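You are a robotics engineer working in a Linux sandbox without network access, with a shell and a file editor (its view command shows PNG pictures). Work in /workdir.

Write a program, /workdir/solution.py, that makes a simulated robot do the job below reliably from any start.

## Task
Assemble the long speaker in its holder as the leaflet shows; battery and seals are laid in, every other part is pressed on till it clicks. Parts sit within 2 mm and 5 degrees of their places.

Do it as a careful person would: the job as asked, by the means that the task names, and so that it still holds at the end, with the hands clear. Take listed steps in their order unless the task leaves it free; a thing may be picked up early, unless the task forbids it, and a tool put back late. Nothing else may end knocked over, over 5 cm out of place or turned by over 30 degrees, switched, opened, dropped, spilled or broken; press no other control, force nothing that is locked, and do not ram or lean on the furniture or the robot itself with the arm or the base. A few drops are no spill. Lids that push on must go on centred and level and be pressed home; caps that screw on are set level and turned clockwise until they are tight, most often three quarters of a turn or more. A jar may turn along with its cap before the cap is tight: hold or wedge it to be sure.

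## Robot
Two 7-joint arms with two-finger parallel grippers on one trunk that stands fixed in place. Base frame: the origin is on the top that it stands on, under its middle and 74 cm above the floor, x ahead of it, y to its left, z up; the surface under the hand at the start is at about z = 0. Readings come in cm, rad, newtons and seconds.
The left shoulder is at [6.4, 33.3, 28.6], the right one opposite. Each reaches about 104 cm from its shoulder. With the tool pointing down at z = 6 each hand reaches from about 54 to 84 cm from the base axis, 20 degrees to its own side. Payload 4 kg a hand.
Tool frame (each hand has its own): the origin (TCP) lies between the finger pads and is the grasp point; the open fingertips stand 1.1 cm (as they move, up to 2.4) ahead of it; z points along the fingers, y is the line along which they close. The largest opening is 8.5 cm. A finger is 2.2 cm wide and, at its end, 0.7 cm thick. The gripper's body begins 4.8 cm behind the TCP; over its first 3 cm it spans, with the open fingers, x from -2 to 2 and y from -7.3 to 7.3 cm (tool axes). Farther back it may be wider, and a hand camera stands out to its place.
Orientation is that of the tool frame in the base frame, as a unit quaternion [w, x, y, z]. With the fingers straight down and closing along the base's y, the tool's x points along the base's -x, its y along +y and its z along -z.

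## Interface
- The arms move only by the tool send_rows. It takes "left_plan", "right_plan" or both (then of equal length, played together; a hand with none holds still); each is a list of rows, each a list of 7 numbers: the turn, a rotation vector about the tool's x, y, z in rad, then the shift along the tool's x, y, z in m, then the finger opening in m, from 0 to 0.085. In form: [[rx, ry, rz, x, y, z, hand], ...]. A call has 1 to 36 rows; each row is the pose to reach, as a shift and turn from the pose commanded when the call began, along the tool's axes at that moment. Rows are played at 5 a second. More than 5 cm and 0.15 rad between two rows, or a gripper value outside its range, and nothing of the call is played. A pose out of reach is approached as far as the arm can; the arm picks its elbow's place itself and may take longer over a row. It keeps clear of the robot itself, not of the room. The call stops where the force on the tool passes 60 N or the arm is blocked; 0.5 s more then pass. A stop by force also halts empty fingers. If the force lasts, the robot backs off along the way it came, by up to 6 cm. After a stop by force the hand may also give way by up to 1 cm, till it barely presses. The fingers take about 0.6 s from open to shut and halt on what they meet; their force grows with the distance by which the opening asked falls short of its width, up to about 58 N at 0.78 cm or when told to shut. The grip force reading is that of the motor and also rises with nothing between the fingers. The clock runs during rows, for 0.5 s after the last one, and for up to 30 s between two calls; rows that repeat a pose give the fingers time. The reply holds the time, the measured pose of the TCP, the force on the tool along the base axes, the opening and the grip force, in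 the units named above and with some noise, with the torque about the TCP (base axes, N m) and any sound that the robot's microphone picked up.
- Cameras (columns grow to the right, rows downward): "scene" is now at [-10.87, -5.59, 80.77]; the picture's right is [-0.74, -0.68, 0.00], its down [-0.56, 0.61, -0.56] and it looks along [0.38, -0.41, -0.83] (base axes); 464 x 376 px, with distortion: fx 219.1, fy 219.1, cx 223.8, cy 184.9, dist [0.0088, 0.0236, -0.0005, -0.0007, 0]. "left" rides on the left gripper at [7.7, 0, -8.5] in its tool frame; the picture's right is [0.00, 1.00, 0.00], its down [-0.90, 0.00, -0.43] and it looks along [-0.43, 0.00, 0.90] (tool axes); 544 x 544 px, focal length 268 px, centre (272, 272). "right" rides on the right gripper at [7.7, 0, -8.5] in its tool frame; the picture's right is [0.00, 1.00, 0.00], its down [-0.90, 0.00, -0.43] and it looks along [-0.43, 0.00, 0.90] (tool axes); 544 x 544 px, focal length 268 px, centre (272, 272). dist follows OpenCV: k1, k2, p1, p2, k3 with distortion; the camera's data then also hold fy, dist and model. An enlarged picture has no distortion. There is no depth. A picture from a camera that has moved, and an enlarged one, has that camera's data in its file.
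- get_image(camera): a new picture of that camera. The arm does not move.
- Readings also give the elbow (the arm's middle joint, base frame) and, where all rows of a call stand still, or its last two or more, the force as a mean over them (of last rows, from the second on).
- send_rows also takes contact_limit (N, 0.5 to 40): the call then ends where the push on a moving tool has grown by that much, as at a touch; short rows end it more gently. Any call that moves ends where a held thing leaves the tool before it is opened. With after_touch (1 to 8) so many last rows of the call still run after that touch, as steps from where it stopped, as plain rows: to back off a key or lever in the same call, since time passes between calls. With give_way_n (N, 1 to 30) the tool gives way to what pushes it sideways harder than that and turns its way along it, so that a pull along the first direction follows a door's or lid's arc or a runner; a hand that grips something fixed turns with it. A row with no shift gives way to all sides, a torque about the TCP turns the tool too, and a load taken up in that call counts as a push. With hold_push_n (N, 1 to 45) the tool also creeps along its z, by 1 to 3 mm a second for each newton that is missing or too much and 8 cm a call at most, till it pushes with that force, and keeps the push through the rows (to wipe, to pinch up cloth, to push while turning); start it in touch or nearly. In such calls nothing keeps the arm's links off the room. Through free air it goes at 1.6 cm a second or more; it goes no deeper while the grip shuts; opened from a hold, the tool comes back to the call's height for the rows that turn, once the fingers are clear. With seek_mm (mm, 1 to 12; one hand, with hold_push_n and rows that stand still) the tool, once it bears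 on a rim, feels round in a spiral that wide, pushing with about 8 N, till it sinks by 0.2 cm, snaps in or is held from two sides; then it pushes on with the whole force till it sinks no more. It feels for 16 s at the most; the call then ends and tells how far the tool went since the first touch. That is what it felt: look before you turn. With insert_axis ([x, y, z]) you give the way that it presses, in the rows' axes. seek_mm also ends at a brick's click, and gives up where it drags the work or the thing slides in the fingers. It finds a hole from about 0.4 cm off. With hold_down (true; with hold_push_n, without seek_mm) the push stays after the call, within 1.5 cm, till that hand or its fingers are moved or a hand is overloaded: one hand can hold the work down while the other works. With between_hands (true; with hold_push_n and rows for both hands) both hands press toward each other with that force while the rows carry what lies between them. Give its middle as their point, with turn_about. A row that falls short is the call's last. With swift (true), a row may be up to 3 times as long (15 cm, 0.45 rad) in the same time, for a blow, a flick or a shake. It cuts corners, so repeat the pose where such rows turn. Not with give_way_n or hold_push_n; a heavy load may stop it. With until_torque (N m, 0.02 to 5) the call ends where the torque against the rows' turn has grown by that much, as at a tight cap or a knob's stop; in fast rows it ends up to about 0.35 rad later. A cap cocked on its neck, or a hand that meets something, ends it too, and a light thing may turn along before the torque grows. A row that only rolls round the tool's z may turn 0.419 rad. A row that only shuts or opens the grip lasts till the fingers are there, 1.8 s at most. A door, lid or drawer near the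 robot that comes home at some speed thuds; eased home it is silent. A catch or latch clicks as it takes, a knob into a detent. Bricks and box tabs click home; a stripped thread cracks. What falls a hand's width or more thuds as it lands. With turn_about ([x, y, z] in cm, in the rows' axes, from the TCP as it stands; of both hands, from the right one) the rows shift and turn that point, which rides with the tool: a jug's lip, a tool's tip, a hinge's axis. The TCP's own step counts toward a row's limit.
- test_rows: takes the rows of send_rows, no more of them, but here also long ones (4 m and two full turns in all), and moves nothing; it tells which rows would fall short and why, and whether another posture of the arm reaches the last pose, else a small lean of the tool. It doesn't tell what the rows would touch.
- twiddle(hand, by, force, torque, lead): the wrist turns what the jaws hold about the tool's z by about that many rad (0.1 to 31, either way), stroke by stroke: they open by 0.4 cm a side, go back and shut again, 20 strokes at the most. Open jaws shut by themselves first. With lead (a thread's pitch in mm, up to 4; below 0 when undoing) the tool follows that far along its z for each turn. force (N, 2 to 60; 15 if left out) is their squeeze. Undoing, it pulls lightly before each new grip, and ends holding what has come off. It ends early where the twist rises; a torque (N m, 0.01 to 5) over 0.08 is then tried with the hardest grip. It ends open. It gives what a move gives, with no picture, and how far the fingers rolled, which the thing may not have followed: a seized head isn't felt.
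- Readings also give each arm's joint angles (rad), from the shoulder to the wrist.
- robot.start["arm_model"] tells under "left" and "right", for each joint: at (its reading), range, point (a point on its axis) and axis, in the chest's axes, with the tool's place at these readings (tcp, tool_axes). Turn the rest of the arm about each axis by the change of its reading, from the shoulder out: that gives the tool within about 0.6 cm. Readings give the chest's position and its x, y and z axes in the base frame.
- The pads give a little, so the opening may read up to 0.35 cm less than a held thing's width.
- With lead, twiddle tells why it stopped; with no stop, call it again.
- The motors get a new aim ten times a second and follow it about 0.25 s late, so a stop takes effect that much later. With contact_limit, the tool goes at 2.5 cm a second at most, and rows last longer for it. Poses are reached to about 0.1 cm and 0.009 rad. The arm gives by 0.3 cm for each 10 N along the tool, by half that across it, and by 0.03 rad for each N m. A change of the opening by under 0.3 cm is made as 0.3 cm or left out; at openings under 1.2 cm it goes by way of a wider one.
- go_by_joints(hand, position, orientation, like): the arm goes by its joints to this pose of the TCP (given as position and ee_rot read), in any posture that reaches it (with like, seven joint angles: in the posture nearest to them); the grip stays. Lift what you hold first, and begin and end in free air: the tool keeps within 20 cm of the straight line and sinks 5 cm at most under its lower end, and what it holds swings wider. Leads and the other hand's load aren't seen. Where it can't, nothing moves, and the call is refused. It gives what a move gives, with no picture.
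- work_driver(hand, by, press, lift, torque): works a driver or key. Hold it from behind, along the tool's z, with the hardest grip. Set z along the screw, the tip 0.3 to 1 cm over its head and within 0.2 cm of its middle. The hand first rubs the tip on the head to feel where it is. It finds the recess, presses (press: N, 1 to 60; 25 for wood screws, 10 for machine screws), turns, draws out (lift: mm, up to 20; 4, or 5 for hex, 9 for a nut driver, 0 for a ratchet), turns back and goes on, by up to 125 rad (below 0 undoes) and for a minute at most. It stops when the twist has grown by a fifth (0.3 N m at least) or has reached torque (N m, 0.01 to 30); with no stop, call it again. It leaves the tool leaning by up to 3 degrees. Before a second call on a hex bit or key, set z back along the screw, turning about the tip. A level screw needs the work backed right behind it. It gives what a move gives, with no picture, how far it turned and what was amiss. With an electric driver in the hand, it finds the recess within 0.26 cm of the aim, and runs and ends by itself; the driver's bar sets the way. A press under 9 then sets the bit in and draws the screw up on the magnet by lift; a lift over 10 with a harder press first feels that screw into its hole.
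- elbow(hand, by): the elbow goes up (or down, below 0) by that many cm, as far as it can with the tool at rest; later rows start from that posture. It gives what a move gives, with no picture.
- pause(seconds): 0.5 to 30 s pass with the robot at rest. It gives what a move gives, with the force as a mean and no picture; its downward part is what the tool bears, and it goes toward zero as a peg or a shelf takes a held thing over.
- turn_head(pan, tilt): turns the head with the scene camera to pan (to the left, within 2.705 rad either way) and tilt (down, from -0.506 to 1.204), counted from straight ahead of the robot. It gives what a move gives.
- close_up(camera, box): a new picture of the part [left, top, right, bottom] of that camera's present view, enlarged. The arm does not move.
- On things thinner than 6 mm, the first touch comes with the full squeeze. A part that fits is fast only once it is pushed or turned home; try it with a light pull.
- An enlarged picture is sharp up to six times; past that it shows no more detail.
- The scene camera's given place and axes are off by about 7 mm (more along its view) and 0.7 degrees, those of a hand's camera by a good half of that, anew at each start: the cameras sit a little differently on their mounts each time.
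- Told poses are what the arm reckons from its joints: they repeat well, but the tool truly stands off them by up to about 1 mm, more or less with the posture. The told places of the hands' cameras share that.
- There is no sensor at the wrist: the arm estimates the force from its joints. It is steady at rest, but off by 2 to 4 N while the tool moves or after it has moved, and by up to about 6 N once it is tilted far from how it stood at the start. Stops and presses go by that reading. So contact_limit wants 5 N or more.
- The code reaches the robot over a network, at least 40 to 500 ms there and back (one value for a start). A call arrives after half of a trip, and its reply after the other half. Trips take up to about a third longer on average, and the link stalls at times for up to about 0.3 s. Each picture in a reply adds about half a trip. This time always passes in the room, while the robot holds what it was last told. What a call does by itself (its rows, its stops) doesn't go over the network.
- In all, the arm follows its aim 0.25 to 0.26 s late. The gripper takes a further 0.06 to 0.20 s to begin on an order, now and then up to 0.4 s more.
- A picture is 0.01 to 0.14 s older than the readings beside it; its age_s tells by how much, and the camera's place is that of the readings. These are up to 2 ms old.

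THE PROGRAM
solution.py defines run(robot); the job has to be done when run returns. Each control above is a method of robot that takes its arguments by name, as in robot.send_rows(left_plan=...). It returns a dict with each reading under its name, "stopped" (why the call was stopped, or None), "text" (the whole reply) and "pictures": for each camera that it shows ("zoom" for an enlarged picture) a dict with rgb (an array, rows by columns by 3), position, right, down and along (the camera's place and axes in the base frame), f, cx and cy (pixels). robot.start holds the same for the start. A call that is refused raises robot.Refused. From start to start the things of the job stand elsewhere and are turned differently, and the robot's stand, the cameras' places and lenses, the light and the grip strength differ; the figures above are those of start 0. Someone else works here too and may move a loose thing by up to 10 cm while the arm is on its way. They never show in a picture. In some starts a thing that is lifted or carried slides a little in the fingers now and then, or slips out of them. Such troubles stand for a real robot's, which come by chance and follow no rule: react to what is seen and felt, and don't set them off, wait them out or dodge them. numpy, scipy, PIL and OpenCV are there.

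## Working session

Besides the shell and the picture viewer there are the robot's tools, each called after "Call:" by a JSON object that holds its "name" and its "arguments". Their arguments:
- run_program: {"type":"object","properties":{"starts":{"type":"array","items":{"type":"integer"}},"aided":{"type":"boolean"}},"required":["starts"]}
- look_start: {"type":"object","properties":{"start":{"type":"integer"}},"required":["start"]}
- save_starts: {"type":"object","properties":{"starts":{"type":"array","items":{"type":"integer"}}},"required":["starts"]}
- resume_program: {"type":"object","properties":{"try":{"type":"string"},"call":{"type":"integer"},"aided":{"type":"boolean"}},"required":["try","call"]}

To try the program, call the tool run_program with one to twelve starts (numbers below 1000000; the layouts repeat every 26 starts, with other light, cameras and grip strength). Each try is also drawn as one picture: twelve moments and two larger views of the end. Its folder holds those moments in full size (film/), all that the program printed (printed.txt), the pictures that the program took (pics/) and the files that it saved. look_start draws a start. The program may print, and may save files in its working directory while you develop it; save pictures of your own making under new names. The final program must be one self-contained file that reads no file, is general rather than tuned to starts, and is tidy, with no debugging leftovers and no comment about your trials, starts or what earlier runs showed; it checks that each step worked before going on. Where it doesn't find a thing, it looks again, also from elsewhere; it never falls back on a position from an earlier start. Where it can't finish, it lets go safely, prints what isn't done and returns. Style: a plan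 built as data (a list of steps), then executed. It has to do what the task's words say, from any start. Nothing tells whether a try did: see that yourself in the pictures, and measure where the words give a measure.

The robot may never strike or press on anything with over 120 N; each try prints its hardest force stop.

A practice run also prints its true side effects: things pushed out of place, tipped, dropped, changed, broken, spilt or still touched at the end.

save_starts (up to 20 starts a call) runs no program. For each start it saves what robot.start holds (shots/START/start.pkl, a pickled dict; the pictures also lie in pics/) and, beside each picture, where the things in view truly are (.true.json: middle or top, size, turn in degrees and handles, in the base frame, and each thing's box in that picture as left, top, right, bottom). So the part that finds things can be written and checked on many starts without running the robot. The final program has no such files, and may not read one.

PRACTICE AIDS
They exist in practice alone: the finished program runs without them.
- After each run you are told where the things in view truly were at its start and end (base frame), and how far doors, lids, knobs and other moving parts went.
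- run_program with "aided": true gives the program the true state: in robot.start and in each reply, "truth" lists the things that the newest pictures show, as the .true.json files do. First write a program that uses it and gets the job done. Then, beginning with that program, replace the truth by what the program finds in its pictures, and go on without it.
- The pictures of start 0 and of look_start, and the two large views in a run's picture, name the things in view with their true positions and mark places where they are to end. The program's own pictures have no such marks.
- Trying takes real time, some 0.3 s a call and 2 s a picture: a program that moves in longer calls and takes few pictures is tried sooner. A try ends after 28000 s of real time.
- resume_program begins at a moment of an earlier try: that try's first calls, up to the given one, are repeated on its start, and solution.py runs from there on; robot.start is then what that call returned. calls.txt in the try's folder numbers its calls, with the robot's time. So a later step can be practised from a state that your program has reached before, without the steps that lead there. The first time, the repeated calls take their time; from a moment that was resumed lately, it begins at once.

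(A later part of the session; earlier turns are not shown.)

View /tmp/m.png

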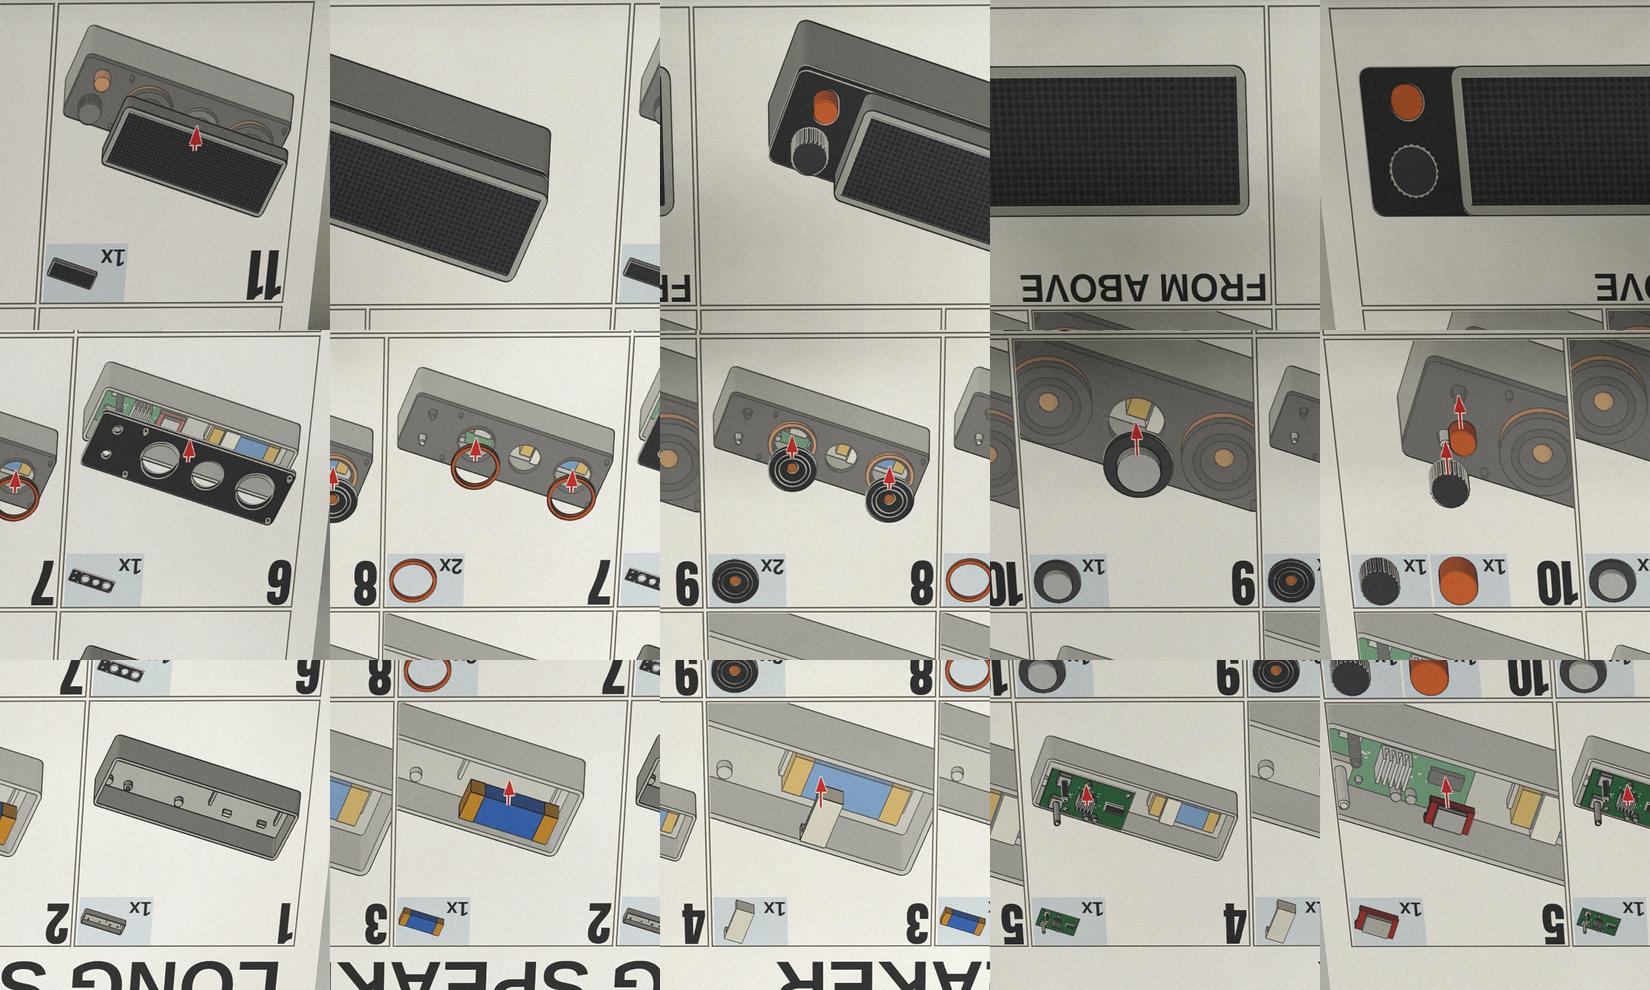

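```bash
cd /workdir && cat dev/ev.py; for s in 1022 1026; do echo == $s; grep -E "DROP|IDENT|truth|INSPECT|DRAG|TROUBLE|FISHED| drag | take " runs/059_start$s/log.txt | awk '/DROP/{f=1} f' | cut -c1-200 | tail -75; done
```

```text
# compact event list of runs
import re,sys
for run in sys.argv[1:]:
    print('==',run.split('/')[-1]); L=open(run+'/log.txt').read().split('\n'); out=[]; diff=0
    for i,l in enumerate(L):
        n=l.split(']')[0][1:]
        if ' DROP ' in l: out.append('\n %s DROP'%n)
        elif 'PERFORM' in l: out.append('\n%s: '%l.split('PERFORM')[1].split('real')[0].strip())
        elif 'CHANGES' in l: diff=2; out.append('D'+l.split()[2][:3])
        elif 'ROUND' in l: diff=0; out.append('R')
        elif 'IDENT' in l:
            m=re.search(r'IDENT (\d+)\S+ match ([\d.]+) at \[(.*?)\].*tilt (\d+)',l); p=[float(x) for x in m[3].split()]
            tr=eval(L[i+1].split('truth')[1]) if 'truth' in L[i+1] else []
            e=min([(sum((a-b)**2 for a,b in zip(p,t[0]))**.5,t[2]) for t in tr],default=(9,0))
            if diff or e[0]<1.5 or float(m[2])>.4: out.append('%s%s(m%s e%.1f t%s/%s)'%('d' if diff else 'i',m[1],m[2][1:],e[0],m[4],e[1]))
            diff=max(diff-1,0)
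        elif 'TROUBLE' in l: out.append('!'+{'it is not between the fingers':'lost'}.get(l.split('TROUBLE ')[1],l.split('TROUBLE ')[1][:22]))
        elif 'LAY_DOWN' in l: out.append('lay')
        elif 'DRAG' in l: out.append('DRAG')
        elif 'IN SEAT' in l: out.append('inseat')
        elif 'BUG' in l: out.append('BUG')
    s=' '.join(out); print('\n'.join(x for x in s.replace('\n ',' ').split('\n') if '!' in x))
== 1022
[223] DRAG 
[226]    r follow drag [ 17.63 -10.17   6.23] F [ 0.  0. -0.] w 0.0 g 45.7 t 554.5 j3 0.00  
[227]    r follow drag [ 17.66 -10.09   5.35] F [ 0.  1. -0.] w 0.0 g 45.9 t 557.3 j3 0.01  stopped in row 9 (right hand): TOUCH
[228]    r drag drag [ 17.64 -10.12   5.24] F [0. 1. 8.] w 0.0 g 45.7 t 558.6 j3 0.01  
[229]    r follow drag [19.3  -9.5   5.05] F [-1.  1. -2.] w 0.0 g 45.6 t 561.2 j3 0.01  
[230]    r follow drag [19.26 -9.5   9.52] F [-1. -1. -0.] w 0.0 g 46.3 t 564.1 j3 0.02  
[230] TROUBLE it had to be drawn aside
[235] IDENT 076_identify_module match 0.68 at [17.46 -9.68  2.04] up [0.38 0.   0.92] tilt 22 9s
[235]       truth [([17.6, -9.8, 2.1], -90.0, 24)]
[235] IDENT 078_identify_module match 0.71 at [17.46 -9.67  2.02] up [0.44 0.   0.9 ] tilt 26 10s
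[235]       truth [([17.6, -9.8, 2.1], -90.0, 24)]
[235] DRAG 
[240]    r follow drag [ 18.06 -10.76   6.15] F [-1. -0. -0.] w 0.0 g 45.4 t 613.6 j3 0.02  
[241]    r follow drag [ 18.02 -10.78   5.03] F [-1.  0. -0.] w 0.0 g 46.1 t 616.5 j3 0.02  stopped in row 11 (right hand): TOUCH
[242]    r drag drag [ 18.01 -10.81   4.99] F [-0.  0.  6.] w 0.0 g 45.6 t 617.8 j3 0.02  
[243]    r follow drag [ 20.04 -10.86   4.78] F [-1. -1. -0.] w 0.0 g 45.8 t 620.6 j3 0.03  
[244]    r follow drag [ 20.02 -10.92   9.27] F [-0.  1. -1.] w 0.0 g 45.8 t 623.5 j3 0.04  
[244] TROUBLE it had to be drawn aside
[251] IDENT 083_identify_module match 0.68 at [17.39 -9.24  1.69] up [ 0. -0.  1.] tilt 0 9s
[251]       truth [([17.5, -9.4, 1.7], -91.0, 0)]
[251] IDENT 085_identify_module match 0.68 at [17.39 -9.24  1.69] up [ 0. -0.  1.] tilt 0 9s
[251]       truth [([17.5, -9.4, 1.7], -91.0, 0)]
[251] DRAG 
[256]    r follow drag [ 17.93 -10.08   5.73] F [-0.  0. -0.] w 0.0 g 45.0 t 674.4 j3 0.01  
[257]    r follow drag [ 17.94 -10.04   4.5 ] F [ 0. -0. -1.] w 0.0 g 45.6 t 677.3 j3 0.01  stopped in row 10 (right hand): TOUCH
[258]    r drag drag [ 17.94 -10.05   4.46] F [ 0. -1.  6.] w 0.0 g 45.8 t 678.6 j3 0.01  
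[259]    r follow drag [17.61 -9.99  4.46] F [ 5. -1.  7.] w 0.0 g 45.6 t 680.4 j3 0.00  
[260]    r follow drag [17.56 -9.98  8.93] F [-0.  0. -1.] w 0.0 g 45.2 t 683.2 j3 0.03  
[260] TROUBLE it had to be drawn aside
[265] IDENT 090_identify_module match 0.67 at [17.07 -9.25  1.69] up [-0. -0.  1.] tilt 0 13s
[265]       truth [([17.2, -9.4, 1.7], -91.0, 0)]
[265] IDENT 092_identify_module match 0.67 at [17.07 -9.25  1.69] up [0. 0. 1.] tilt 0 10s
[265]       truth [([17.2, -9.4, 1.7], -91.0, 0)]
[265] DRAG 
[280]    l follow drag [17.28 -9.5   5.94] F [2. 2. 1.] w 0.0 g 45.5 t 755.7 j3 0.04  
[281]    l follow drag [17.45 -9.46  4.81] F [4. 2. 1.] w 0.0 g 46.3 t 758.8 j3 0.06  stopped in row 11 (left hand): TOUCH
[282]    l drag drag [17.46 -9.45  4.78] F [3. 2. 6.] w 0.0 g 46.7 t 760.1 j3 0.06  
[283]    l follow drag [ 17.48 -10.82   4.69] F [ 2. 16. 12.] w 0.0 g 46.8 t 763.1 j3 0.04  
[284]    l follow drag [ 17.44 -10.82   9.24] F [ 0.  2. -0.] w 0.0 g 45.7 t 766.0 j3 0.01  
[284] TROUBLE it had to be drawn aside
[298] IDENT 099_identify_module match 0.69 at [17.12 -9.39  1.69] up [-0.  0.  1.] tilt 0 15s
[298]       truth [([17.2, -9.5, 1.7], -92.0, 0)]
[298] IDENT 101_identify_module match 0.00 at [18.73 -7.84  3.79] up [ 0.74  0.15 -0.65] tilt 131 13s
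[298]       truth [([17.2, -9.5, 1.7], -92.0, 0)]
[305] IDENT 105_identify_module match 0.59 at [17.39 -9.35  1.91] up [0.08 0.2  0.98] tilt 12 20s
[305]       truth [([17.2, -9.5, 1.7], -92.0, 0)]
[305] DRAG 
[311]    r follow drag [17.96 -9.29  6.03] F [-0. -0.  0.] w 0.0 g 46.1 t 885.1 j3 -0.07  
[312]    r follow drag [18.07 -9.24  4.61] F [ 0.  1. -0.] w 0.0 g 45.0 t 888.6 j3 -0.08  stopped in row 13 (right hand): TOUCH
[313]    r drag drag [18.05 -9.26  4.57] F [1. 1. 8.] w 0.0 g 47.2 t 889.8 j3 -0.09  
[314]    r follow drag [17.66 -9.03  4.57] F [ 4. -1.  7.] w 0.0 g 46.6 t 891.6 j3 -0.10  
[315]    r follow drag [17.58 -9.01  9.1 ] F [-1. -0. -2.] w 0.0 g 46.0 t 894.5 j3 -0.04  
[315] TROUBLE it had to be drawn aside
[320] IDENT 110_identify_module match 0.69 at [17.07 -9.22  1.69] up [0. 0. 1.] tilt 0 11s
[320]       truth [([17.2, -9.4, 1.7], -91.0, 0)]
[320] IDENT 112_identify_module match 0.69 at [17.07 -9.22  1.69] up [0. 0. 1.] tilt 0 12s
[320]       truth [([17.2, -9.4, 1.7], -91.0, 0)]
[320] DRAG 
[325]    r follow drag [ 17.57 -10.06   5.71] F [ 1. -0. -1.] w 0.0 g 45.8 t 943.9 j3 -0.01  
[326]    r follow drag [ 17.61 -10.01   4.53] F [-1.  0. -0.] w 0.0 g 45.6 t 946.9 j3 -0.01  stopped in row 10 (right hand): TOUCH
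[327]    r drag drag [ 17.62 -10.     4.5 ] F [-1.  0.  7.] w 0.0 g 47.0 t 948.1 j3 -0.00  
[328]    r follow drag [ 19.82 -10.03   4.27] F [-2.  1.  2.] w 0.0 g 45.9 t 951.2 j3 0.01  
[329]    r follow drag [ 19.79 -10.04   8.74] F [ 1. -0.  0.] w 0.0 g 45.4 t 953.9 j3 0.01  
[329] TROUBLE it had to be drawn aside
[334] IDENT 117_identify_module match 0.66 at [17.55 -9.43  1.69] up [0. 0. 1.] tilt 0 12s
[334]       truth [([17.7, -9.6, 1.7], -83.0, 0)]
[334] IDENT 119_identify_module match 0.00 at [18.99 -7.61  3.89] up [-0.59 -0.   -0.81] tilt 144 12s
[334]       truth [([17.7, -9.6, 1.7], -83.0, 0)]
[334] DRAG 
[339]    r follow drag [ 18.14 -10.17   5.7 ] F [ 2. -1.  0.] w 0.0 g 43.6 t 1003.1 j3 0.02  
[340]    r follow drag [ 18.3  -10.15   4.52] F [ 1. -0.  2.] w 0.0 g 43.4 t 1006.3 j3 0.02  stopped in row 11 (right hand): TOUCH
[341]    r drag drag [ 18.28 -10.18   4.5 ] F [2. 0. 5.] w 0.0 g 46.5 t 1007.6 j3 0.02  
[342]    r follow drag [ 19.34 -10.25   4.47] F [-4.  1.  6.] w 0.0 g 43.2 t 1010.0 j3 0.03  
[343]    r follow drag [ 19.31 -10.2    9.  ] F [1. 0. 0.] w 0.0 g 43.4 t 1012.9 j3 0.03  
[343] TROUBLE it had to be drawn aside
== 1026
[191] IDENT 051_identify_module match 0.78 at [ 29.03 -43.53   2.78] up [ 0.    0.88 -0.48] tilt 118 23s
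[191]       truth [([28.9, -43.5, 2.9], 0.0, 119)]
[191] INSPECT module [ 29.  -43.5   2.8] tilt 118 right lean 45 w 2.2 low 3.02 gcost 21.2 cost 54.9 close [ 0.71 -0.71  0.  ] -> spot [ 29.  -55.5   1. ] tilt 118
[197]    r follow take [ 28.41 -44.21   6.61] F [-2.  1.  1.] w 2.52 g 0.1 t 484.8 j3 0.25  
[198]    r follow take [ 28.44 -44.22   5.6 ] F [0. 2. 3.] w 2.52 g 0.0 t 486.5 j3 0.35  
[199]    r set_opening take [ 28.64 -44.38   5.61] F [4. 0. 2.] w 1.89 g 3.3 t 488.0 j3 0.36  
[200]    r set_opening take [ 28.72 -44.47   5.6 ] F [ 8. -2.  2.] w 1.48 g 5.2 t 489.7 j3 0.37  
[201]    r set_opening take [ 28.8  -44.43   5.65] F [11. -2.  3.] w 1.16 g 6.0 t 491.2 j3 0.36  
[202] TROUBLE it is not between the fingers
[210] IDENT 056_identify_module match 0.78 at [ 29.1  -43.41   2.73] up [ 0.    0.42 -0.91] tilt 155 13s
[210]       truth [([29.0, -43.4, 2.9], 0.0, 155)]
[210] IDENT 058_identify_module match 0.78 at [ 29.1  -43.41   2.73] up [ 0.    0.42 -0.91] tilt 155 16s
[210]       truth [([29.0, -43.4, 2.9], 0.0, 155)]
[210] DRAG 
[215]    r follow drag [ 29.91 -42.76   6.53] F [-1.  1.  2.] w 0.0 g 40.4 t 567.8 j3 0.01  
[216]    r follow drag [ 29.89 -42.74   5.4 ] F [-2.  1.  2.] w 0.0 g 39.6 t 570.8 j3 -0.00  stopped in row 10 (right hand): TOUCH
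[217]    r drag drag [ 29.92 -42.71   5.36] F [-1.  0.  6.] w 0.0 g 40.2 t 572.1 j3 -0.00  
[218]    r follow drag [ 28.51 -42.92   5.4 ] F [ 3. -2.  5.] w 0.0 g 40.0 t 574.6 j3 0.01  
[219]    r follow drag [ 28.47 -43.01   9.96] F [-1.  1. -0.] w 0.0 g 40.1 t 577.5 j3 0.03  
[219] TROUBLE it had to be drawn aside
[226] IDENT 063_identify_module match 0.69 at [ 28.13 -43.38   2.68] up [ 0.    0.48 -0.88] tilt 151 15s
[226]       truth [([28.0, -43.4, 2.8], -2.0, 151)]
[226] IDENT 065_identify_module match 0.69 at [ 28.13 -43.38   2.68] up [ 0.    0.48 -0.88] tilt 151 24s
[226]       truth [([28.0, -43.4, 2.8], -2.0, 151)]
[226] DRAG 
[231]    r follow drag [ 28.84 -42.77   6.4 ] F [-0.  0.  2.] w 0.0 g 40.7 t 645.7 j3 0.00  
[232]    r follow drag [ 28.98 -42.75   5.4 ] F [-1. -1.  2.] w 0.0 g 40.1 t 648.5 j3 0.00  stopped in row 9 (right hand): TOUCH
[233]    r drag drag [ 28.97 -42.85   5.38] F [-1. -2.  6.] w 0.0 g 39.3 t 649.7 j3 -0.00  
[234]    r follow drag [ 29.8  -42.86   5.41] F [-4. -2.  8.] w 0.0 g 39.5 t 651.8 j3 -0.01  
[235]    r follow drag [ 29.72 -42.87  10.03] F [-1.  0.  1.] w 0.0 g 40.3 t 654.7 j3 -0.00  
[235] TROUBLE it had to be drawn aside
[242] IDENT 070_identify_module match 0.61 at [ 28.16 -43.42   2.67] up [ 0.    0.47 -0.88] tilt 152 24s
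[242]       truth [([28.1, -43.4, 2.8], -1.0, 152)]
[242] IDENT 072_identify_module match 0.61 at [ 28.16 -43.42   2.67] up [ 0.    0.47 -0.88] tilt 152 19s
[242]       truth [([28.1, -43.4, 2.8], -1.0, 152)]
[242] DRAG 
[247]    r follow drag [ 28.9  -42.81   6.41] F [-1.  0.  2.] w 0.0 g 39.5 t 722.7 j3 -0.00  
[248]    r follow drag [ 29.01 -42.9    5.41] F [-2.  0.  2.] w 0.0 g 39.1 t 725.5 j3 -0.01  stopped in row 10 (right hand): TOUCH
[249]    r drag drag [ 28.97 -42.86   5.37] F [-1. -1.  6.] w 0.0 g 39.7 t 726.8 j3 -0.01  
[250]    r follow drag [ 29.97 -42.88   5.39] F [-2. -2.  7.] w 0.0 g 39.6 t 728.9 j3 -0.02  
[251]    r follow drag [ 29.92 -42.76   9.95] F [-2.  2.  0.] w 0.0 g 39.1 t 731.8 j3 -0.02  
[251] TROUBLE it had to be drawn aside
[258] IDENT 077_identify_module match 0.78 at [ 27.89 -43.44   2.73] up [ 0.13  0.92 -0.37] tilt 111 21s
[258]       truth [([27.8, -43.4, 2.9], -12.0, 112)]
[258] IDENT 079_identify_module match 0.49 at [ 27.8  -43.43   2.68] up [ 0.    0.93 -0.37] tilt 112 13s
[258]       truth [([27.8, -43.4, 2.9], -12.0, 112)]
[258] DRAG 
[263]    r follow drag [ 27.89 -43.33   7.06] F [-0.  1.  2.] w 0.0 g 39.8 t 800.1 j3 0.02  
[264]    r follow drag [ 27.97 -43.28   6.17] F [-0.  1.  3.] w 0.0 g 40.2 t 803.0 j3 0.02  stopped in row 10 (right hand): TOUCH
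[265]    r drag drag [ 27.93 -43.32   6.16] F [1. 1. 5.] w 0.0 g 40.3 t 804.2 j3 0.01  
[266]    r follow drag [ 29.34 -43.25   6.14] F [-5.  0.  8.] w 0.0 g 40.3 t 807.0 j3 0.00  
[267]    r follow drag [ 29.3  -43.17  10.73] F [-0.  2. -0.] w 0.0 g 40.3 t 810.1 j3 0.01  
[267] TROUBLE it had to be drawn aside
[274] IDENT 084_identify_module match 0.79 at [ 28.04 -43.45   2.74] up [ 0.14  0.92 -0.36] tilt 111 11s
[274]       truth [([28.0, -43.5, 2.9], -3.0, 112)]
[274] IDENT 086_identify_module match 0.46 at [ 27.28 -44.94   2.77] up [-0.    0.87 -0.49] tilt 119 9s
[274]       truth [([28.0, -43.5, 2.9], -3.0, 112)]
[274] DRAG 
[279]    r follow drag [ 27.95 -43.32   7.07] F [-0.  1.  2.] w 0.0 g 35.3 t 878.7 j3 0.01  
[280]    r follow drag [ 28.13 -43.38   6.15] F [-1.  2.  2.] w 0.0 g 40.2 t 881.6 j3 0.01  stopped in row 10 (right hand): TOUCH
[281]    r drag drag [ 28.07 -43.37   6.12] F [1. 1. 5.] w 0.0 g 40.3 t 882.9 j3 0.01  
[282]    r follow drag [ 28.99 -43.3    6.15] F [-6.  0.  9.] w 0.0 g 34.7 t 885.2 j3 0.01  
[283]    r follow drag [ 28.9  -43.27  10.66] F [-2.  2.  0.] w 0.0 g 34.4 t 888.1 j3 0.02  
[283] TROUBLE it had to be drawn aside
[290] IDENT 091_identify_module match 0.78 at [ 27.94 -43.33   2.72] up [ 0.11  0.88 -0.47] tilt 118 20s
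[290]       truth [([27.9, -43.3, 2.9], -10.0, 119)]
[290] IDENT 093_identify_module match 0.00 at [ 27.33 -44.56   4.96] up [-0.    0.76 -0.65] tilt 131 11s
[290]       truth [([27.9, -43.3, 2.9], -10.0, 119)]
[290] DRAG 
[295]    r follow drag [ 27.92 -43.28   7.14] F [-2.  2.  0.] w 0.0 g 39.6 t 956.3 j3 0.00  
[296]    r follow drag [ 27.99 -43.23   6.16] F [-0.  2.  1.] w 0.0 g 40.8 t 959.2 j3 0.00  stopped in row 10 (right hand): TOUCH
[297]    r drag drag [ 27.98 -43.24   6.12] F [1. 2. 5.] w 0.0 g 40.4 t 960.5 j3 0.00  
[298]    r follow drag [ 29.06 -43.19   6.12] F [-4. -1.  7.] w 0.0 g 40.3 t 962.9 j3 -0.01  
[299]    r follow drag [ 28.94 -43.16  10.61] F [-1.  2. -2.] w 0.0 g 40.0 t 965.7 j3 0.00  
[299] TROUBLE it had to be drawn aside
```

```bash
cd /workdir && cat src/d_arms.py src/e_room.py
```

```text
# ---------------------------------------------------------------- the arms

UPPER_ARM, FOREARM, WRIST_TO_TOOL = 42.08, 31.43, 30.95
SHOULDER = {"left": np.array([6.0, 33.0, 28.58]), "right": np.array([6.0, -33.0, 28.58])}
JOINT_SIGNS = {"left": np.array([-1, 1, 1, 1, 1, 1, 1]), "right": np.array([1, 1, -1, 1, -1, 1, -1])}
JOINT_LOW = np.array([-2.6, -0.25, 0, 0.3, -2.0, 0.2, -np.pi])
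JOINT_HIGH = np.array([2.6, 1.6, 0, 2.5, 2.0, 1.95, np.pi])
HALF_TURN = np.diag([-1.0, -1.0, 1.0])
GIVE = np.array([0.015, 0.015, 0.03])


class Trouble(Exception):
    """A step did not go as it should."""


class OutOfReach(Trouble):
    """The arm could not follow a move in the posture that it had."""


def joints_for(side, tool):
    """The joint angles for a tool pose, with the elbow up; the arm is stretched where the pose is too far."""
    wrist = tool[:3, 3] - WRIST_TO_TOOL * tool[:3, 2] - SHOULDER[side]
    bend = np.clip((wrist @ wrist - UPPER_ARM ** 2 - FOREARM ** 2) / (2 * UPPER_ARM * FOREARM), -1, 1)
    elbow, swing = np.arccos(bend), np.arctan2(wrist[1], wrist[0])
    lift = np.arctan2(np.hypot(*wrist[:2]), wrist[2]) - np.arctan2(FOREARM * np.sin(elbow), UPPER_ARM + FOREARM * bend)
    rest = (turn("z", swing) @ turn("y", lift + elbow)).T @ tool[:3, :3] @ HALF_TURN
    return np.array([swing, lift, 0, elbow, np.arctan2(rest[1, 2], rest[0, 2]), np.arccos(np.clip(rest[2, 2], -1, 1)),
                     np.arctan2(rest[2, 1], -rest[2, 0])])


def tool_at(side, joints):
    swing, lift, _, elbow = joints[:4]
    upper, fore = turn("z", swing) @ turn("y", lift), turn("z", swing) @ turn("y", lift + elbow)
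    axes = fore @ turn("z", joints[4]) @ turn("y", joints[5]) @ turn("z", joints[6]) @ HALF_TURN
    return pose(SHOULDER[side] + UPPER_ARM * upper[:, 2] + FOREARM * fore[:, 2] + WRIST_TO_TOOL * axes[:, 2], axes)


def give_of(side, tool):
    """How far the tool gives way to a force: a matrix in cm for each newton."""
    joints = joints_for(side, tool)
    levers = np.array([(tool_at(side, joints + 1e-3 * step) - tool_at(side, joints))[:3, 3] for step in np.eye(7)])
    return 10 * levers.T @ levers + 0.015 * (np.eye(3) + np.outer(tool[:3, 2], tool[:3, 2]))


def arm_balls(side, joints):
    """Balls that cover the upper arm and the forearm."""
    swing = turn("z", joints[0])
    elbow = SHOULDER[side] + UPPER_ARM * swing @ turn("y", joints[1])[:, 2]
    wrist = elbow + FOREARM * swing @ turn("y", joints[1] + joints[3])[:, 2]
    centres = np.vstack([np.linspace(SHOULDER[side], elbow, 6)[2:], np.linspace(elbow, wrist, 5)[1:]])
    return np.c_[centres, np.full(len(centres), 6.0)]


def reaches(side, tool, count=7):
    joints = joints_for(side, tool)
    return ((JOINT_LOW <= joints) & (joints <= JOINT_HIGH))[:count].all()


def between(start, end, stride, swing=0.12):
    """Poses along the straight way from start to end, the end among them."""
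    step = step_of(inverse(start) @ end)
    count = int(max(np.linalg.norm(step[:3]) / stride, np.linalg.norm(step[3:]) / swing)) + 1
    return [start @ nudge(step * (k + 1) / count) for k in range(count)]


class Hand:
    """One arm with its gripper and camera; held is the pose, in the tool's frame, of the part that it holds."""

    def __init__(self, robot, side):
        self.robot, self.side = robot, side
        self.mount_error, self.offset = None, np.zeros(3)
        self.opening, self.clicks = WIDE_OPEN, 0
        self.part, self.held = None, None
        self.read(robot.start)
        self.aim = self.reading

    @property
    def pose(self):
        return shifted(self.reading, self.offset)

    def read(self, reply):
        axes = Rotation.from_quat(np.roll(reply[self.side + "_ee_rot"], -1)).as_matrix()
        self.reading = pose(reply[self.side + "_position"], axes)
        self.force = np.array(reply[self.side + "_wrist_force"])
        self.width = reply[self.side + "_width"]
        self.joints = reply[self.side + "_joint angles"] * JOINT_SIGNS[self.side]
        self.stopped = reply["stopped"]
        self.listen(reply)

    def listen(self, reply):
        self.clicks += "snap" in (reply.get("heard") or "")

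    def feel_part(self):
        """Keeps track of the held part, and notices its loss."""
        if self.part:
            self.part.frame = self.pose @ self.held
            if self.width < self.opening + 0.12 or "left the tool" in (self.stopped or ""):
                self.part.lost, self.part = True, None
                raise Trouble("it is not between the fingers")

    def play(self, poses, loaded=False, **options):
        """Sends the tool through the poses in one call; tells why it was stopped, if it was."""
        goals = [shifted(goal, -self.offset) for goal in poses]
        steps = [step_of(inverse(self.aim) @ goal) for goal in goals]
        rows = [[*step[3:].tolist(), *(step[:3] / 100).tolist(), self.opening / 100] for step in steps]
        try:
            self.read(self.robot.send_rows(**{self.side + "_plan": rows}, **options))
        except self.robot.Refused as refusal:
            raise Trouble(f"a move of the {self.side} hand was refused: {refusal}") from None
        lag = self.reading[:3, 3] - goals[-1][:3, 3]
        if loaded and not self.stopped:
            self.aim = goals[-1]
        elif self.stopped or np.linalg.norm(lag) > 0.4:
            self.aim = shifted(self.reading, -GIVE * self.force)
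        elif np.linalg.norm(self.force) < 5:
            self.aim = shifted(pose(goals[-1][:3, 3], self.reading[:3, :3]), 0.35 * lag)
        else:
            self.aim = goals[-1]
        self.feel_part()
        return self.stopped

    def follow(self, waypoints, stride=3.0, **options):
        """Sends the tool along straight lines; a repeated waypoint is a rest."""
        poses = [shifted(self.aim, self.offset)]
        for waypoint in waypoints:
            poses += between(poses[-1], waypoint, stride)
        for chunk in (poses[first:first + 22] for first in range(1, len(poses), 22)):
            if self.play(chunk, **options) or np.linalg.norm(self.pose[:3, 3] - chunk[-1][:3, 3]) > 0.8:
                return self.stopped or "it fell short"
        return None

    def go(self, *waypoints, stride=3.0, **options):
        """A move that has to arrive."""
        stopped = self.follow([*waypoints, waypoints[-1]], stride, **options)
        if stopped:
            raise (Trouble if self.stopped else OutOfReach)(f"the {self.side} hand did not arrive: {stopped}")

    def swing_to(self, joints):
        """Goes by the joints, which also puts the elbow up; tells whether the arm was willing to."""
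        goal = tool_at(self.side, joints)
        orientation = np.roll(Rotation.from_matrix(goal[:3, :3]).as_quat(), 1).tolist()
        try:
            self.read(self.robot.go_by_joints(hand=self.side, position=goal[:3, 3].tolist(), orientation=orientation,
                                              like=(joints * JOINT_SIGNS[self.side]).tolist()))
        except self.robot.Refused:
            return False
        self.aim = self.reading if self.stopped else pose(goal[:3, 3], self.reading[:3, :3])
        self.feel_part()
        if self.stopped:
            raise Trouble(f"the {self.side} hand did not arrive: {self.stopped}")
        return True

    def lift_elbow(self):
        """Puts the elbow up again where it has drifted aside."""
        if abs(self.joints[2]) > 0.5:
            try:
                self.read(self.robot.elbow(hand=self.side, by=15))
            except self.robot.Refused:
                return
            self.feel_part()

    def winding(self):
        """The whole turns that the last joint has made."""
        return 2 * np.pi * round((self.joints[6] - joints_for(self.side, self.pose)[6]) / (2 * np.pi))

    def rise(self, height, stride=1.5):
        self.go(shifted(self.pose, height * UP), stride=stride)

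    def press(self, force, depth):
        """Presses straight down till a click, the force or the depth is reached, and lets up again."""
        start, rest, clicks = self.pose, self.force.clip(-2, 2), self.clicks
        lead, give = np.zeros(3), give_of(self.side, start) @ UP
        for _ in range(8):
            missing = (force * UP + rest - self.force).clip(-14, 14)
            if self.clicks > clicks or missing[2] < 3 or start[2, 3] - self.pose[2, 3] > depth:
                break
            lead -= 0.9 * give * missing[2] + GIVE * missing * (1, 1, 0)
            if self.play([shifted(start, lead)] * 2, loaded=True):
                break
        self.play([at_height(start, self.pose[2, 3] + 0.05)] * 2)

    def set_opening(self, opening):
        self.opening = float(np.clip(opening, 0, WIDE_OPEN))
        self.play([shifted(self.aim, self.offset)] * 2)

    def picture(self, box):
        reply = self.robot.close_up(camera=self.side, box=[float(edge) for edge in box])
        self.listen(reply)
        return reply["pictures"]["zoom"]

    def box_round(self, points):
        """The square part of the camera's view that holds the points."""
        seen = carry(inverse(self.pose @ MOUNT @ self.mount_error), points)
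        pixels = np.clip(272 + 267.9 * seen[:, :2] / np.maximum(seen[:, 2:], 1), 0, 544)
        half = np.clip(np.ptp(pixels, axis=0).max() / 2 + 8, 46, 272)
        middle = np.clip((pixels.min(0) + pixels.max(0)) / 2, half, 544 - half)
        return np.r_[middle - half, middle + half]

    def view_of(self, picture):
        camera = camera_pose(picture)
        tool = camera @ inverse(MOUNT)
        self.offset = tool[:3, 3] - self.reading[:3, 3]
        return View(picture, camera @ self.mount_error, [(gripper_shape(round(self.width, 1)), tool)])

    def look_at(self, shape, frame, margin, things=()):
        """An enlarged view of a shape and of a margin round it."""
        points = carry(frame, shape.corners + margin * np.sign(shape.corners - shape.middle) * (1, 1, 0))
        return self.view_of(self.picture(self.box_round(points))).among(things)

    def look_round(self):
        """The camera's whole view, put together from four enlarged pictures."""
        tiles = [[self.picture((x, y, x + 272, y + 272)) for x in (0, 272)] for y in (0, 272)]
        whole = np.vstack([np.hstack([tile["rgb"] for tile in row]) for row in tiles])
        return self.view_of({**tiles[0][0], "rgb": whole})

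    def calibrate(self):
        """Finds how the camera really sits, from the edges of the open fingers."""
        boxes = ((40, 270, 230, 460), (314, 270, 504, 460), (182, 364, 362, 544))
        views = [View(self.picture(box), MOUNT) for box in boxes]
        rough = find(views, FingerEdges(), np.eye(4), (0.45, 0.45, 0.7, 0.004, 0.004, 0.005), MOUNT, 0.1).frame
        best = find(views, FingerEdges(), rough, (0.15, 0.15, 0.2, 0.006, 0.006, 0.006), rough @ MOUNT, 0.05)
        if best.match < 0.6:
            raise Trouble(f"the {self.side} camera does not see its fingers well")
        self.mount_error = inverse(best.frame @ MOUNT) @ MOUNT


# ---------------------------------------------------------------- keeping clear of things

TRUNK = Shape(50.0, *(rod(x, y, 12.2, 0, 33) for x, y, _ in SHOULDER.values()), rod(0, 0, 11.8, 0, 8),
              Block(-2, 0, 19.4, 6.4, 6.5, 11.5), Block(-1.5, 0, 7, 4, 11, 35), Block(-6, 0, 10, 4, 35, 65),
              Block(-10, 0, 22, 22, 65, 95))
IDLE_ARM = Shape(50.0, rod(0, 0, 14.8, 22, 76))
# The walls, the shelf and the neighbouring job, in the holder's frame.
SURROUNDINGS = Shape(50.0, Block(81.5, 0, 40, 200, 0, 200), Block(0, 64.5, 300, 40, 0, 200), Block(42, -79, 80, 80, 0, 200),
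                     Block(-39.7, 7.5, 20, 28, 0, 5), Block(-31.2, 7.5, 1.5, 21, 0, 14.8), Block(-85, 10, 80, 40, 0, 12),
                     Block(-80, 34, 90, 22, 0, 33))
LEAFLET = Shape(0.6, Block(0, 0, 42, 30.6, -0.6, 0, edges="top"))
LEAFLET_SLANT = np.radians(60)
DETOURS = (0, 0.6, 1.5, 2.2, 3, 4, 5, -2, 6, 7.5, -4, 10, -7, 14, -10, 18, 23, 28, 34)


def leaflet_frame(foot):
    """The leaflet's pose from that of the middle of its lower edge."""
    slant = Rotation.from_euler("x", LEAFLET_SLANT).as_matrix()
    return foot @ pose(slant @ (0, 15.3, 0), slant)


def clearance(balls, things):
    """The least distance from the balls (x, y, z, radius) to any of the (shape, frame) pairs, up to 3 cm."""
    least = 3.0
    for shape, frame in things:
        centres = carry(inverse(frame), balls[:, :3])
        near = np.maximum(shape.low - centres, centres - shape.high).max(1) < balls[:, 3] + least
        if near.any():
            least = min(least, (shape.distance(centres[near]) - balls[near, 3]).min())
    return least


def placed(frame, balls):
    return np.c_[carry(frame, balls[:, :3]), balls[:, 3]]


def room_for(side, tool, balls, things):
    """The clearance of the hand's balls and of its arm at a tool pose."""
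    idle = IDLE_ARM, pose(SHOULDER[side] * (1, -1, 0))
    return clearance(np.vstack([placed(tool, balls), arm_balls(side, joints_for(side, tool))]), [idle, *things])


def as_balls(points, radius=0.0):
    return np.c_[points, np.full(len(points), radius)]


@cache
def balls_of(shape):
    """Points all over a shape's bounding box, as balls."""
    return as_balls(grid(shape.low, shape.high, 1.5))


def bottom(tool, balls):
    return (placed(tool, balls) @ (0, 0, 1, -1)).min()


def lifted(side, tool, balls, things, floor):
    """The tool pose raised till the hand is over the floor, or as far towards that as there is room."""
    needed = min(room_for(side, tool, balls, things), 1.0) - 0.2
    while bottom(tool, balls) < floor:
        higher = shifted(tool, 1.5 * UP)
        if not reaches(side, higher, 6) or room_for(side, higher, balls, things) < needed:
            break
        tool = higher
    return tool


def postures(stops, stride):
    """Joint angles along straight lines through the stops, the first one left out."""
    return [joints for first, last in zip(stops, stops[1:])
            for joints in np.linspace(first, last, int(np.abs(last - first)[:6].max() / stride) + 2)[1:]]


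def bends(first, last):
    """Lists of postures to pass between two others: none, then ever wider and higher ones."""
    yield []
    chance = np.random.default_rng(0)
    for size in np.linspace(0.1, 1, 150):
        for count in (1, 2):
            on_line = first + np.sort(chance.random((count, 1)), axis=0) * (last - first)
            aside = chance.normal((0, -0.5, 0, 0, 0, 0.3, 0), (0.4, 0.4, 0, 0.6, 0.3, 0.4, 0.5), (count, 7))
            yield list(np.clip(on_line + size * aside, np.r_[JOINT_LOW[:6], -9], np.r_[JOINT_HIGH[:6], 9]))


def swing_route(hand, goal, balls, things, floor):
    """A tool pose over the hand, and postures from there to over the goal; none where there is no way."""
    ends = [lifted(hand.side, tool, balls, things, floor) for tool in (hand.pose, goal)]
    first, last = (joints_for(hand.side, tool) for tool in ends)
    first[6] += hand.winding()
    lowest = min(floor - 1, *(bottom(tool, balls) - 0.5 for tool in ends))
    spare = [room_for(hand.side, tool, balls, things) - 0.2 for tool in ends]

    def clear(joints):
        tool = tool_at(hand.side, joints)
        needed = min(2.0, *(room + 3 * np.abs(joints - end)[:6].max() for room, end in zip(spare, (first, last))))
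        return bottom(tool, balls) > lowest and room_for(hand.side, tool, balls, things) > needed

    for stops in ([first, *between_ends, last] for between_ends in bends(first, last)):
        if all(clear(joints) for count in (5, 50) for a, b in zip(stops, stops[1:]) for joints in np.linspace(a, b, count)):
            return ends[0], postures(stops, 0.9)
    return ends[0], []


def safe_height(side, tool, balls, things, floor, margin, detours):
    """The tool pose moved up or down as little as it takes to be in reach and clear of everything, if it can be."""
    lowest = floor + tool[2, 3] - bottom(tool, balls)
    for change in detours:
        there = at_height(tool, max(lowest, tool[2, 3]) + change)
        if there[2, 3] >= lowest and reaches(side, there, 6) and room_for(side, there, balls, things) > margin:
            return there
    return None


def courses(hand, goal):
    """Lists of tool poses from the hand to the goal: the straight one, then ever longer ones with a bend."""
    start, joints = hand.pose, joints_for(hand.side, goal) - joints_for(hand.side, hand.pose)
    spin = joints[0] - joints[6] + hand.winding()
    spin += (yaw_of(goal) - yaw_of(start) - spin + np.pi) % (2 * np.pi) - np.pi
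    tilt = step_of(inverse(start) @ pose(start[:3, 3], turn("z", -spin) @ goal[:3, :3]))
    height = min(start[2, 3], goal[2, 3])
    first, last = np.r_[start[:2, 3], 0], np.r_[goal[:2, 3], 1]
    strides = np.array([2, 2, 0.1 / max(abs(spin), np.linalg.norm(tilt), 0.01)])

    def through(*stops):
        marks = [a + (b - a) * share for a, b in zip(stops, stops[1:])
                 for share in np.linspace(0, 1, int(np.abs((b - a) / strides).max()) + 1, endpoint=False)]
        return [flat_pose(x, y, height, spin * share) @ pose(axes=start[:3, :3]) @ nudge(tilt * share)
                for x, y, share in [*marks, last]]

    yield through(first, last)
    bends = [np.array([x, y]) for x in range(12, 53, 8) for y in range(-72, 73, 8)]
    bends.sort(key=lambda bend: np.linalg.norm(bend - first[:2]) ** 2 + np.linalg.norm(bend - last[:2]) ** 2)
    for bend in bends[:50]:
        yield through(first, np.r_[bend, 0.5], last)
        yield through(first, np.r_[bend, 0], np.r_[bend, 1], last)


def route(hand, goal, balls, things, floor):
    """Tool poses from over the hand to over the goal, each at a safe height; none where there is no way."""
    for (margin, detours), course in product(((0.8, DETOURS[:11]), (0.8, DETOURS), (0.1, DETOURS)), courses(hand, goal)):
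        way = list(takewhile(lambda tool: tool is not None,
                             (safe_height(hand.side, tool, balls, things, floor, margin, detours) for tool in course)))
        if len(way) == len(course):
            return [at_height(tool, max(near[2, 3] for near in way[max(k - 2, 0):k + 3])) for k, tool in enumerate(way)]
    return []


# ---------------------------------------------------------------- choosing how to hold a part

LEANS = np.radians([0, 5, -5, 10, -10, 15, -15, 20, -20, 25, -25, 30, -30, 35, -35, 40, -40, 45, 50])
HOVER = 4.5
PAD = grid(np.array([-1.1, 0, -2]), np.array([1.1, 0, 0]), 0.05)


@dataclass(frozen=True, eq=False)
class Hold:
    """One way to hold a part: the hand, the grip, the lean about the closing line and the tool's pose in the part's frame."""
    side: str
    grip: Grip
    lean: float
    tool: np.ndarray

    @property
    def cost(self):
        return (self.lean / (0.2 if self.lean > 0 else 0.15)) ** 2 + self.grip.cost

    def resembles(self, other):
        return other is not None and self.side == other.side and np.abs(self.tool - other.tool).max() < 0.25


def tool_on(grip, flip, lean):
    """The tool's pose in a grip, with the camera on one side or, if flipped, on the other."""
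    axes = turn("z", grip.direction + (np.pi / 2 if flip else -np.pi / 2)) @ DOWN @ turn("y", lean)
    pad = (PAD + tip_ahead(grip.width) * UP) @ axes.T
    height = grip.low - pad[:, 2].min()
    patch = pad[pad[:, 2] + height <= grip.high].mean(0)
    return pose((grip.x - patch[0], grip.y - patch[1], height), axes)


@cache
def holds_of(kind, grips):
    return [Hold(side, grip, lean, tool_on(grip, flip, lean)) for lean in LEANS for side in SHOULDER for grip in grips
            if grip.leans[0] <= abs(lean) <= grip.leans[1]
            for flip in (False, True) if not flip or grip.x or grip.y or kind.turns == 1]


def twins(kind, frame):
    """The frames in which the part looks as it does in this one."""
    return [frame @ flat_pose(0, 0, 0, 2 * np.pi * k / kind.turns) for k in range(kind.turns)]


def turned_over(kind, frame):
    return turned_about(frame, kind.shape.middle, np.pi * frame[:3, 0])


def ways_up(kind, frame):
    return [frame, turned_over(kind, frame)] if kind.reversible else [frame]


def twin_like(kind, frame, other):
    """Of all the frames in which the part looks as in this one, the one that is turned most like the other."""
    frame = max(ways_up(kind, frame), key=lambda way: way[:3, 2] @ other[:3, 2])
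    axes, step = frame[:3, :3].T @ other[:3, :3], 1e-6 if kind.turns == ROUND else 2 * np.pi / kind.turns
    return frame @ flat_pose(0, 0, 0, step * round(np.arctan2(axes[1, 0] - axes[0, 1], axes[0, 0] + axes[1, 1]) / step))


def grip_on(skin, low, aside):
    """A grip along x on a skin's points, down to a height and aside of the origin; none where it would not hold."""
    under = skin[(np.abs(skin[:, 1] - aside) < 1.15) & (skin[:, 2] > low - 0.05)]
    inner = under[(np.abs(under[:, 1] - aside) < 0.85) & (under[:, 2] > low + 0.27)]
    if len(inner) < 8 or not np.ptp(under[:, 0]) - 0.15 < np.ptp(inner[:, 0]) < WIDE_OPEN - Grip.gape:
        return None
    patches = [inner[side * inner[:, 0] > (side * inner[:, 0]).max() - 0.07, 1:] for side in BOTH]
    start, end = np.max([patch.min(0) for patch in patches], 0), np.min([patch.max(0) for patch in patches], 0)
    width, (y, height) = np.ptp(inner[:, 0]), (start + end) / 2
    skew = np.linalg.norm(np.maximum(start - end, 0)) / max(width, 0.1)
    cost = 25 * skew + 12 * max(0.8 - (max(end[1], height) - low), 0) + 0.5 * abs(y) + 1.5 * abs(y - aside)
    return None if skew > 0.6 else Grip(inner[:, 0].min() + width / 2, ALONG, round(width, 1), low, max(end[1], height),
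                                        seats=False, y=aside, cost=cost)


def grabs(kind, frame):
    """Holds by which a part can be taken however it lies: a ring by its wall, the others by opposite sides."""
    shape = kind.shape
    if kind is SEAL:
        holds = [replace(hold, tool=twin @ hold.tool) for hold in holds_of(kind, kind.grips) for twin in twins(kind, np.eye(4))]
        return [hold for hold in holds if (frame @ hold.tool)[2, 2] < -0.7]
    level = facing(frame[:3, 2])[:, 1] if kind.turns == ROUND else frame[:3, np.abs(frame[2, :3]).argmin()]
    holds = []
    for yaw in np.arctan2(level[1], level[0]) + np.arange(0, np.pi, np.pi / 12):
        base = inverse(frame) @ flat_pose(*carry(frame, shape.middle)[:2], 0, yaw)
        skin = carry(inverse(base), shape.skin)
        lows = np.linspace(skin[:, 2].min() + 0.05, skin[:, 2].max() - 0.38, 6)
        grips = (grip_on(skin, low, share * shape.radius) for low in lows for share in (0, 0.3, -0.3, 0.6, -0.6))
        for grip in filter(None, grips):
            tools = [(lean, base @ tool_on(grip, flip, lean)) for flip in (False, True) for lean in (0, *LEANS[3:])]
            holds += [Hold(side, variant, lean, tool) for variant in (grip, replace(grip, gape=0.34, cost=grip.cost + 2.5))
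                      for lean, tool in tools for side in SHOULDER]
    return holds


def straddles(kind, frame, hold):
    """Whether the open fingers come down clear of the part itself."""
    balls = placed(frame @ hold.tool, gripper_balls(hold.grip.opening))
    return clearance(np.vstack([balls + (0, 0, height, 0) for height in (0, 0.3, 0.7)]), [(kind.shape, frame)]) > 0.1


def summits(kind, frame):
    """Points on top of a part however it lies: one by its middle, the others round about."""
    shape, skin = kind.shape, carry(frame, kind.shape.skin)
    aims = carry(frame, [shape.middle, *(0.3 * shape.middle + 0.7 * shape.corners)])
    return skin[list(dict.fromkeys((skin[:, 2] - 0.7 * np.linalg.norm((skin - aim)[:, :2], axis=1)).argmax() for aim in aims))]


def turned_up(kind, frame, hold):
    """The part's frame after the hold has turned it as far towards upright as the hand can lean."""
    def turned(way):
        axis, up = (frame @ hold.tool)[:3, 1], way[:3, 2]
        angle = (np.arctan2(np.cross(up, UP) @ axis, up[2] - (up @ axis) * axis[2]) + 2.2) % (2 * np.pi) - 2.2
        return nudge(np.r_[0, 0, 0, axis * np.clip(angle, -0.66 - hold.lean, 1.19 - hold.lean)]) @ frame

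    return min(map(turned, ways_up(kind, frame)), key=lambda result: lean_of(kind, result))


def lean_of(kind, frame):
    """How far the part is from upright."""
    return min(tilt_of(frame), np.pi - tilt_of(frame)) if kind.reversible else tilt_of(frame)


def landing(kind, frame, hold):
    """The part's frame, turned as it is, over the origin and as low as the table lets the hold go; and its drop."""
    frame = shifted(frame, -np.r_[carry(frame, kind.shape.middle)[:2], carry(frame, kind.shape.skin)[:, 2].min()])
    drop = -min(0, *(bottom(frame @ hold.tool, gripper_balls(round(hold.grip.width + more, 2))) for more in (0, 1.0)))
    return shifted(frame, drop * UP), drop


def strain(side, tool, opening, things, needed):
    """How awkward it is to bring the tool straight down to a pose; infinite where it cannot be done."""
    path = [shifted(tool, height * UP) for height in (0, HOVER + 2, 1.2, 3)]
    if not all(reaches(side, there) for there in path[:2]):
        return np.inf
    balls, room = gripper_balls(round(opening, 2)), 3.0
    for there in path:
        room = min(room, room_for(side, there, balls, things))
        if room < needed or bottom(there, balls) < -0.1:
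            return np.inf
    joints, wrist_room = joints_for(side, tool), room_for(side, path[1], balls[balls[:, 3] > 2.5], things)
    return (2 * max(0.6 - room, 0) + 40 * max(min(needed + 0.4, 0.1) - room, 0) + 0.7 * (3 - wrist_room)
            + 2 * max(abs(joints[6]) - 2, 0) ** 2 + 6 * max(0.8 - joints[3], 0) + 5 * max(abs(joints[0]) - 1.7, 0))


def best_twin(hold, frames, opening, things, needed, wrist=None):
    """The strain and the frame of the handiest of a part's twin frames, for the last joint at that angle if given."""
    costs = [strain(hold.side, frame @ hold.tool, opening, things, needed)
             + (0 if wrist is None else 0.3 * abs(joints_for(hold.side, frame @ hold.tool)[6] - wrist)) for frame in frames]
    return min(costs), frames[int(np.argmin(costs))]
```

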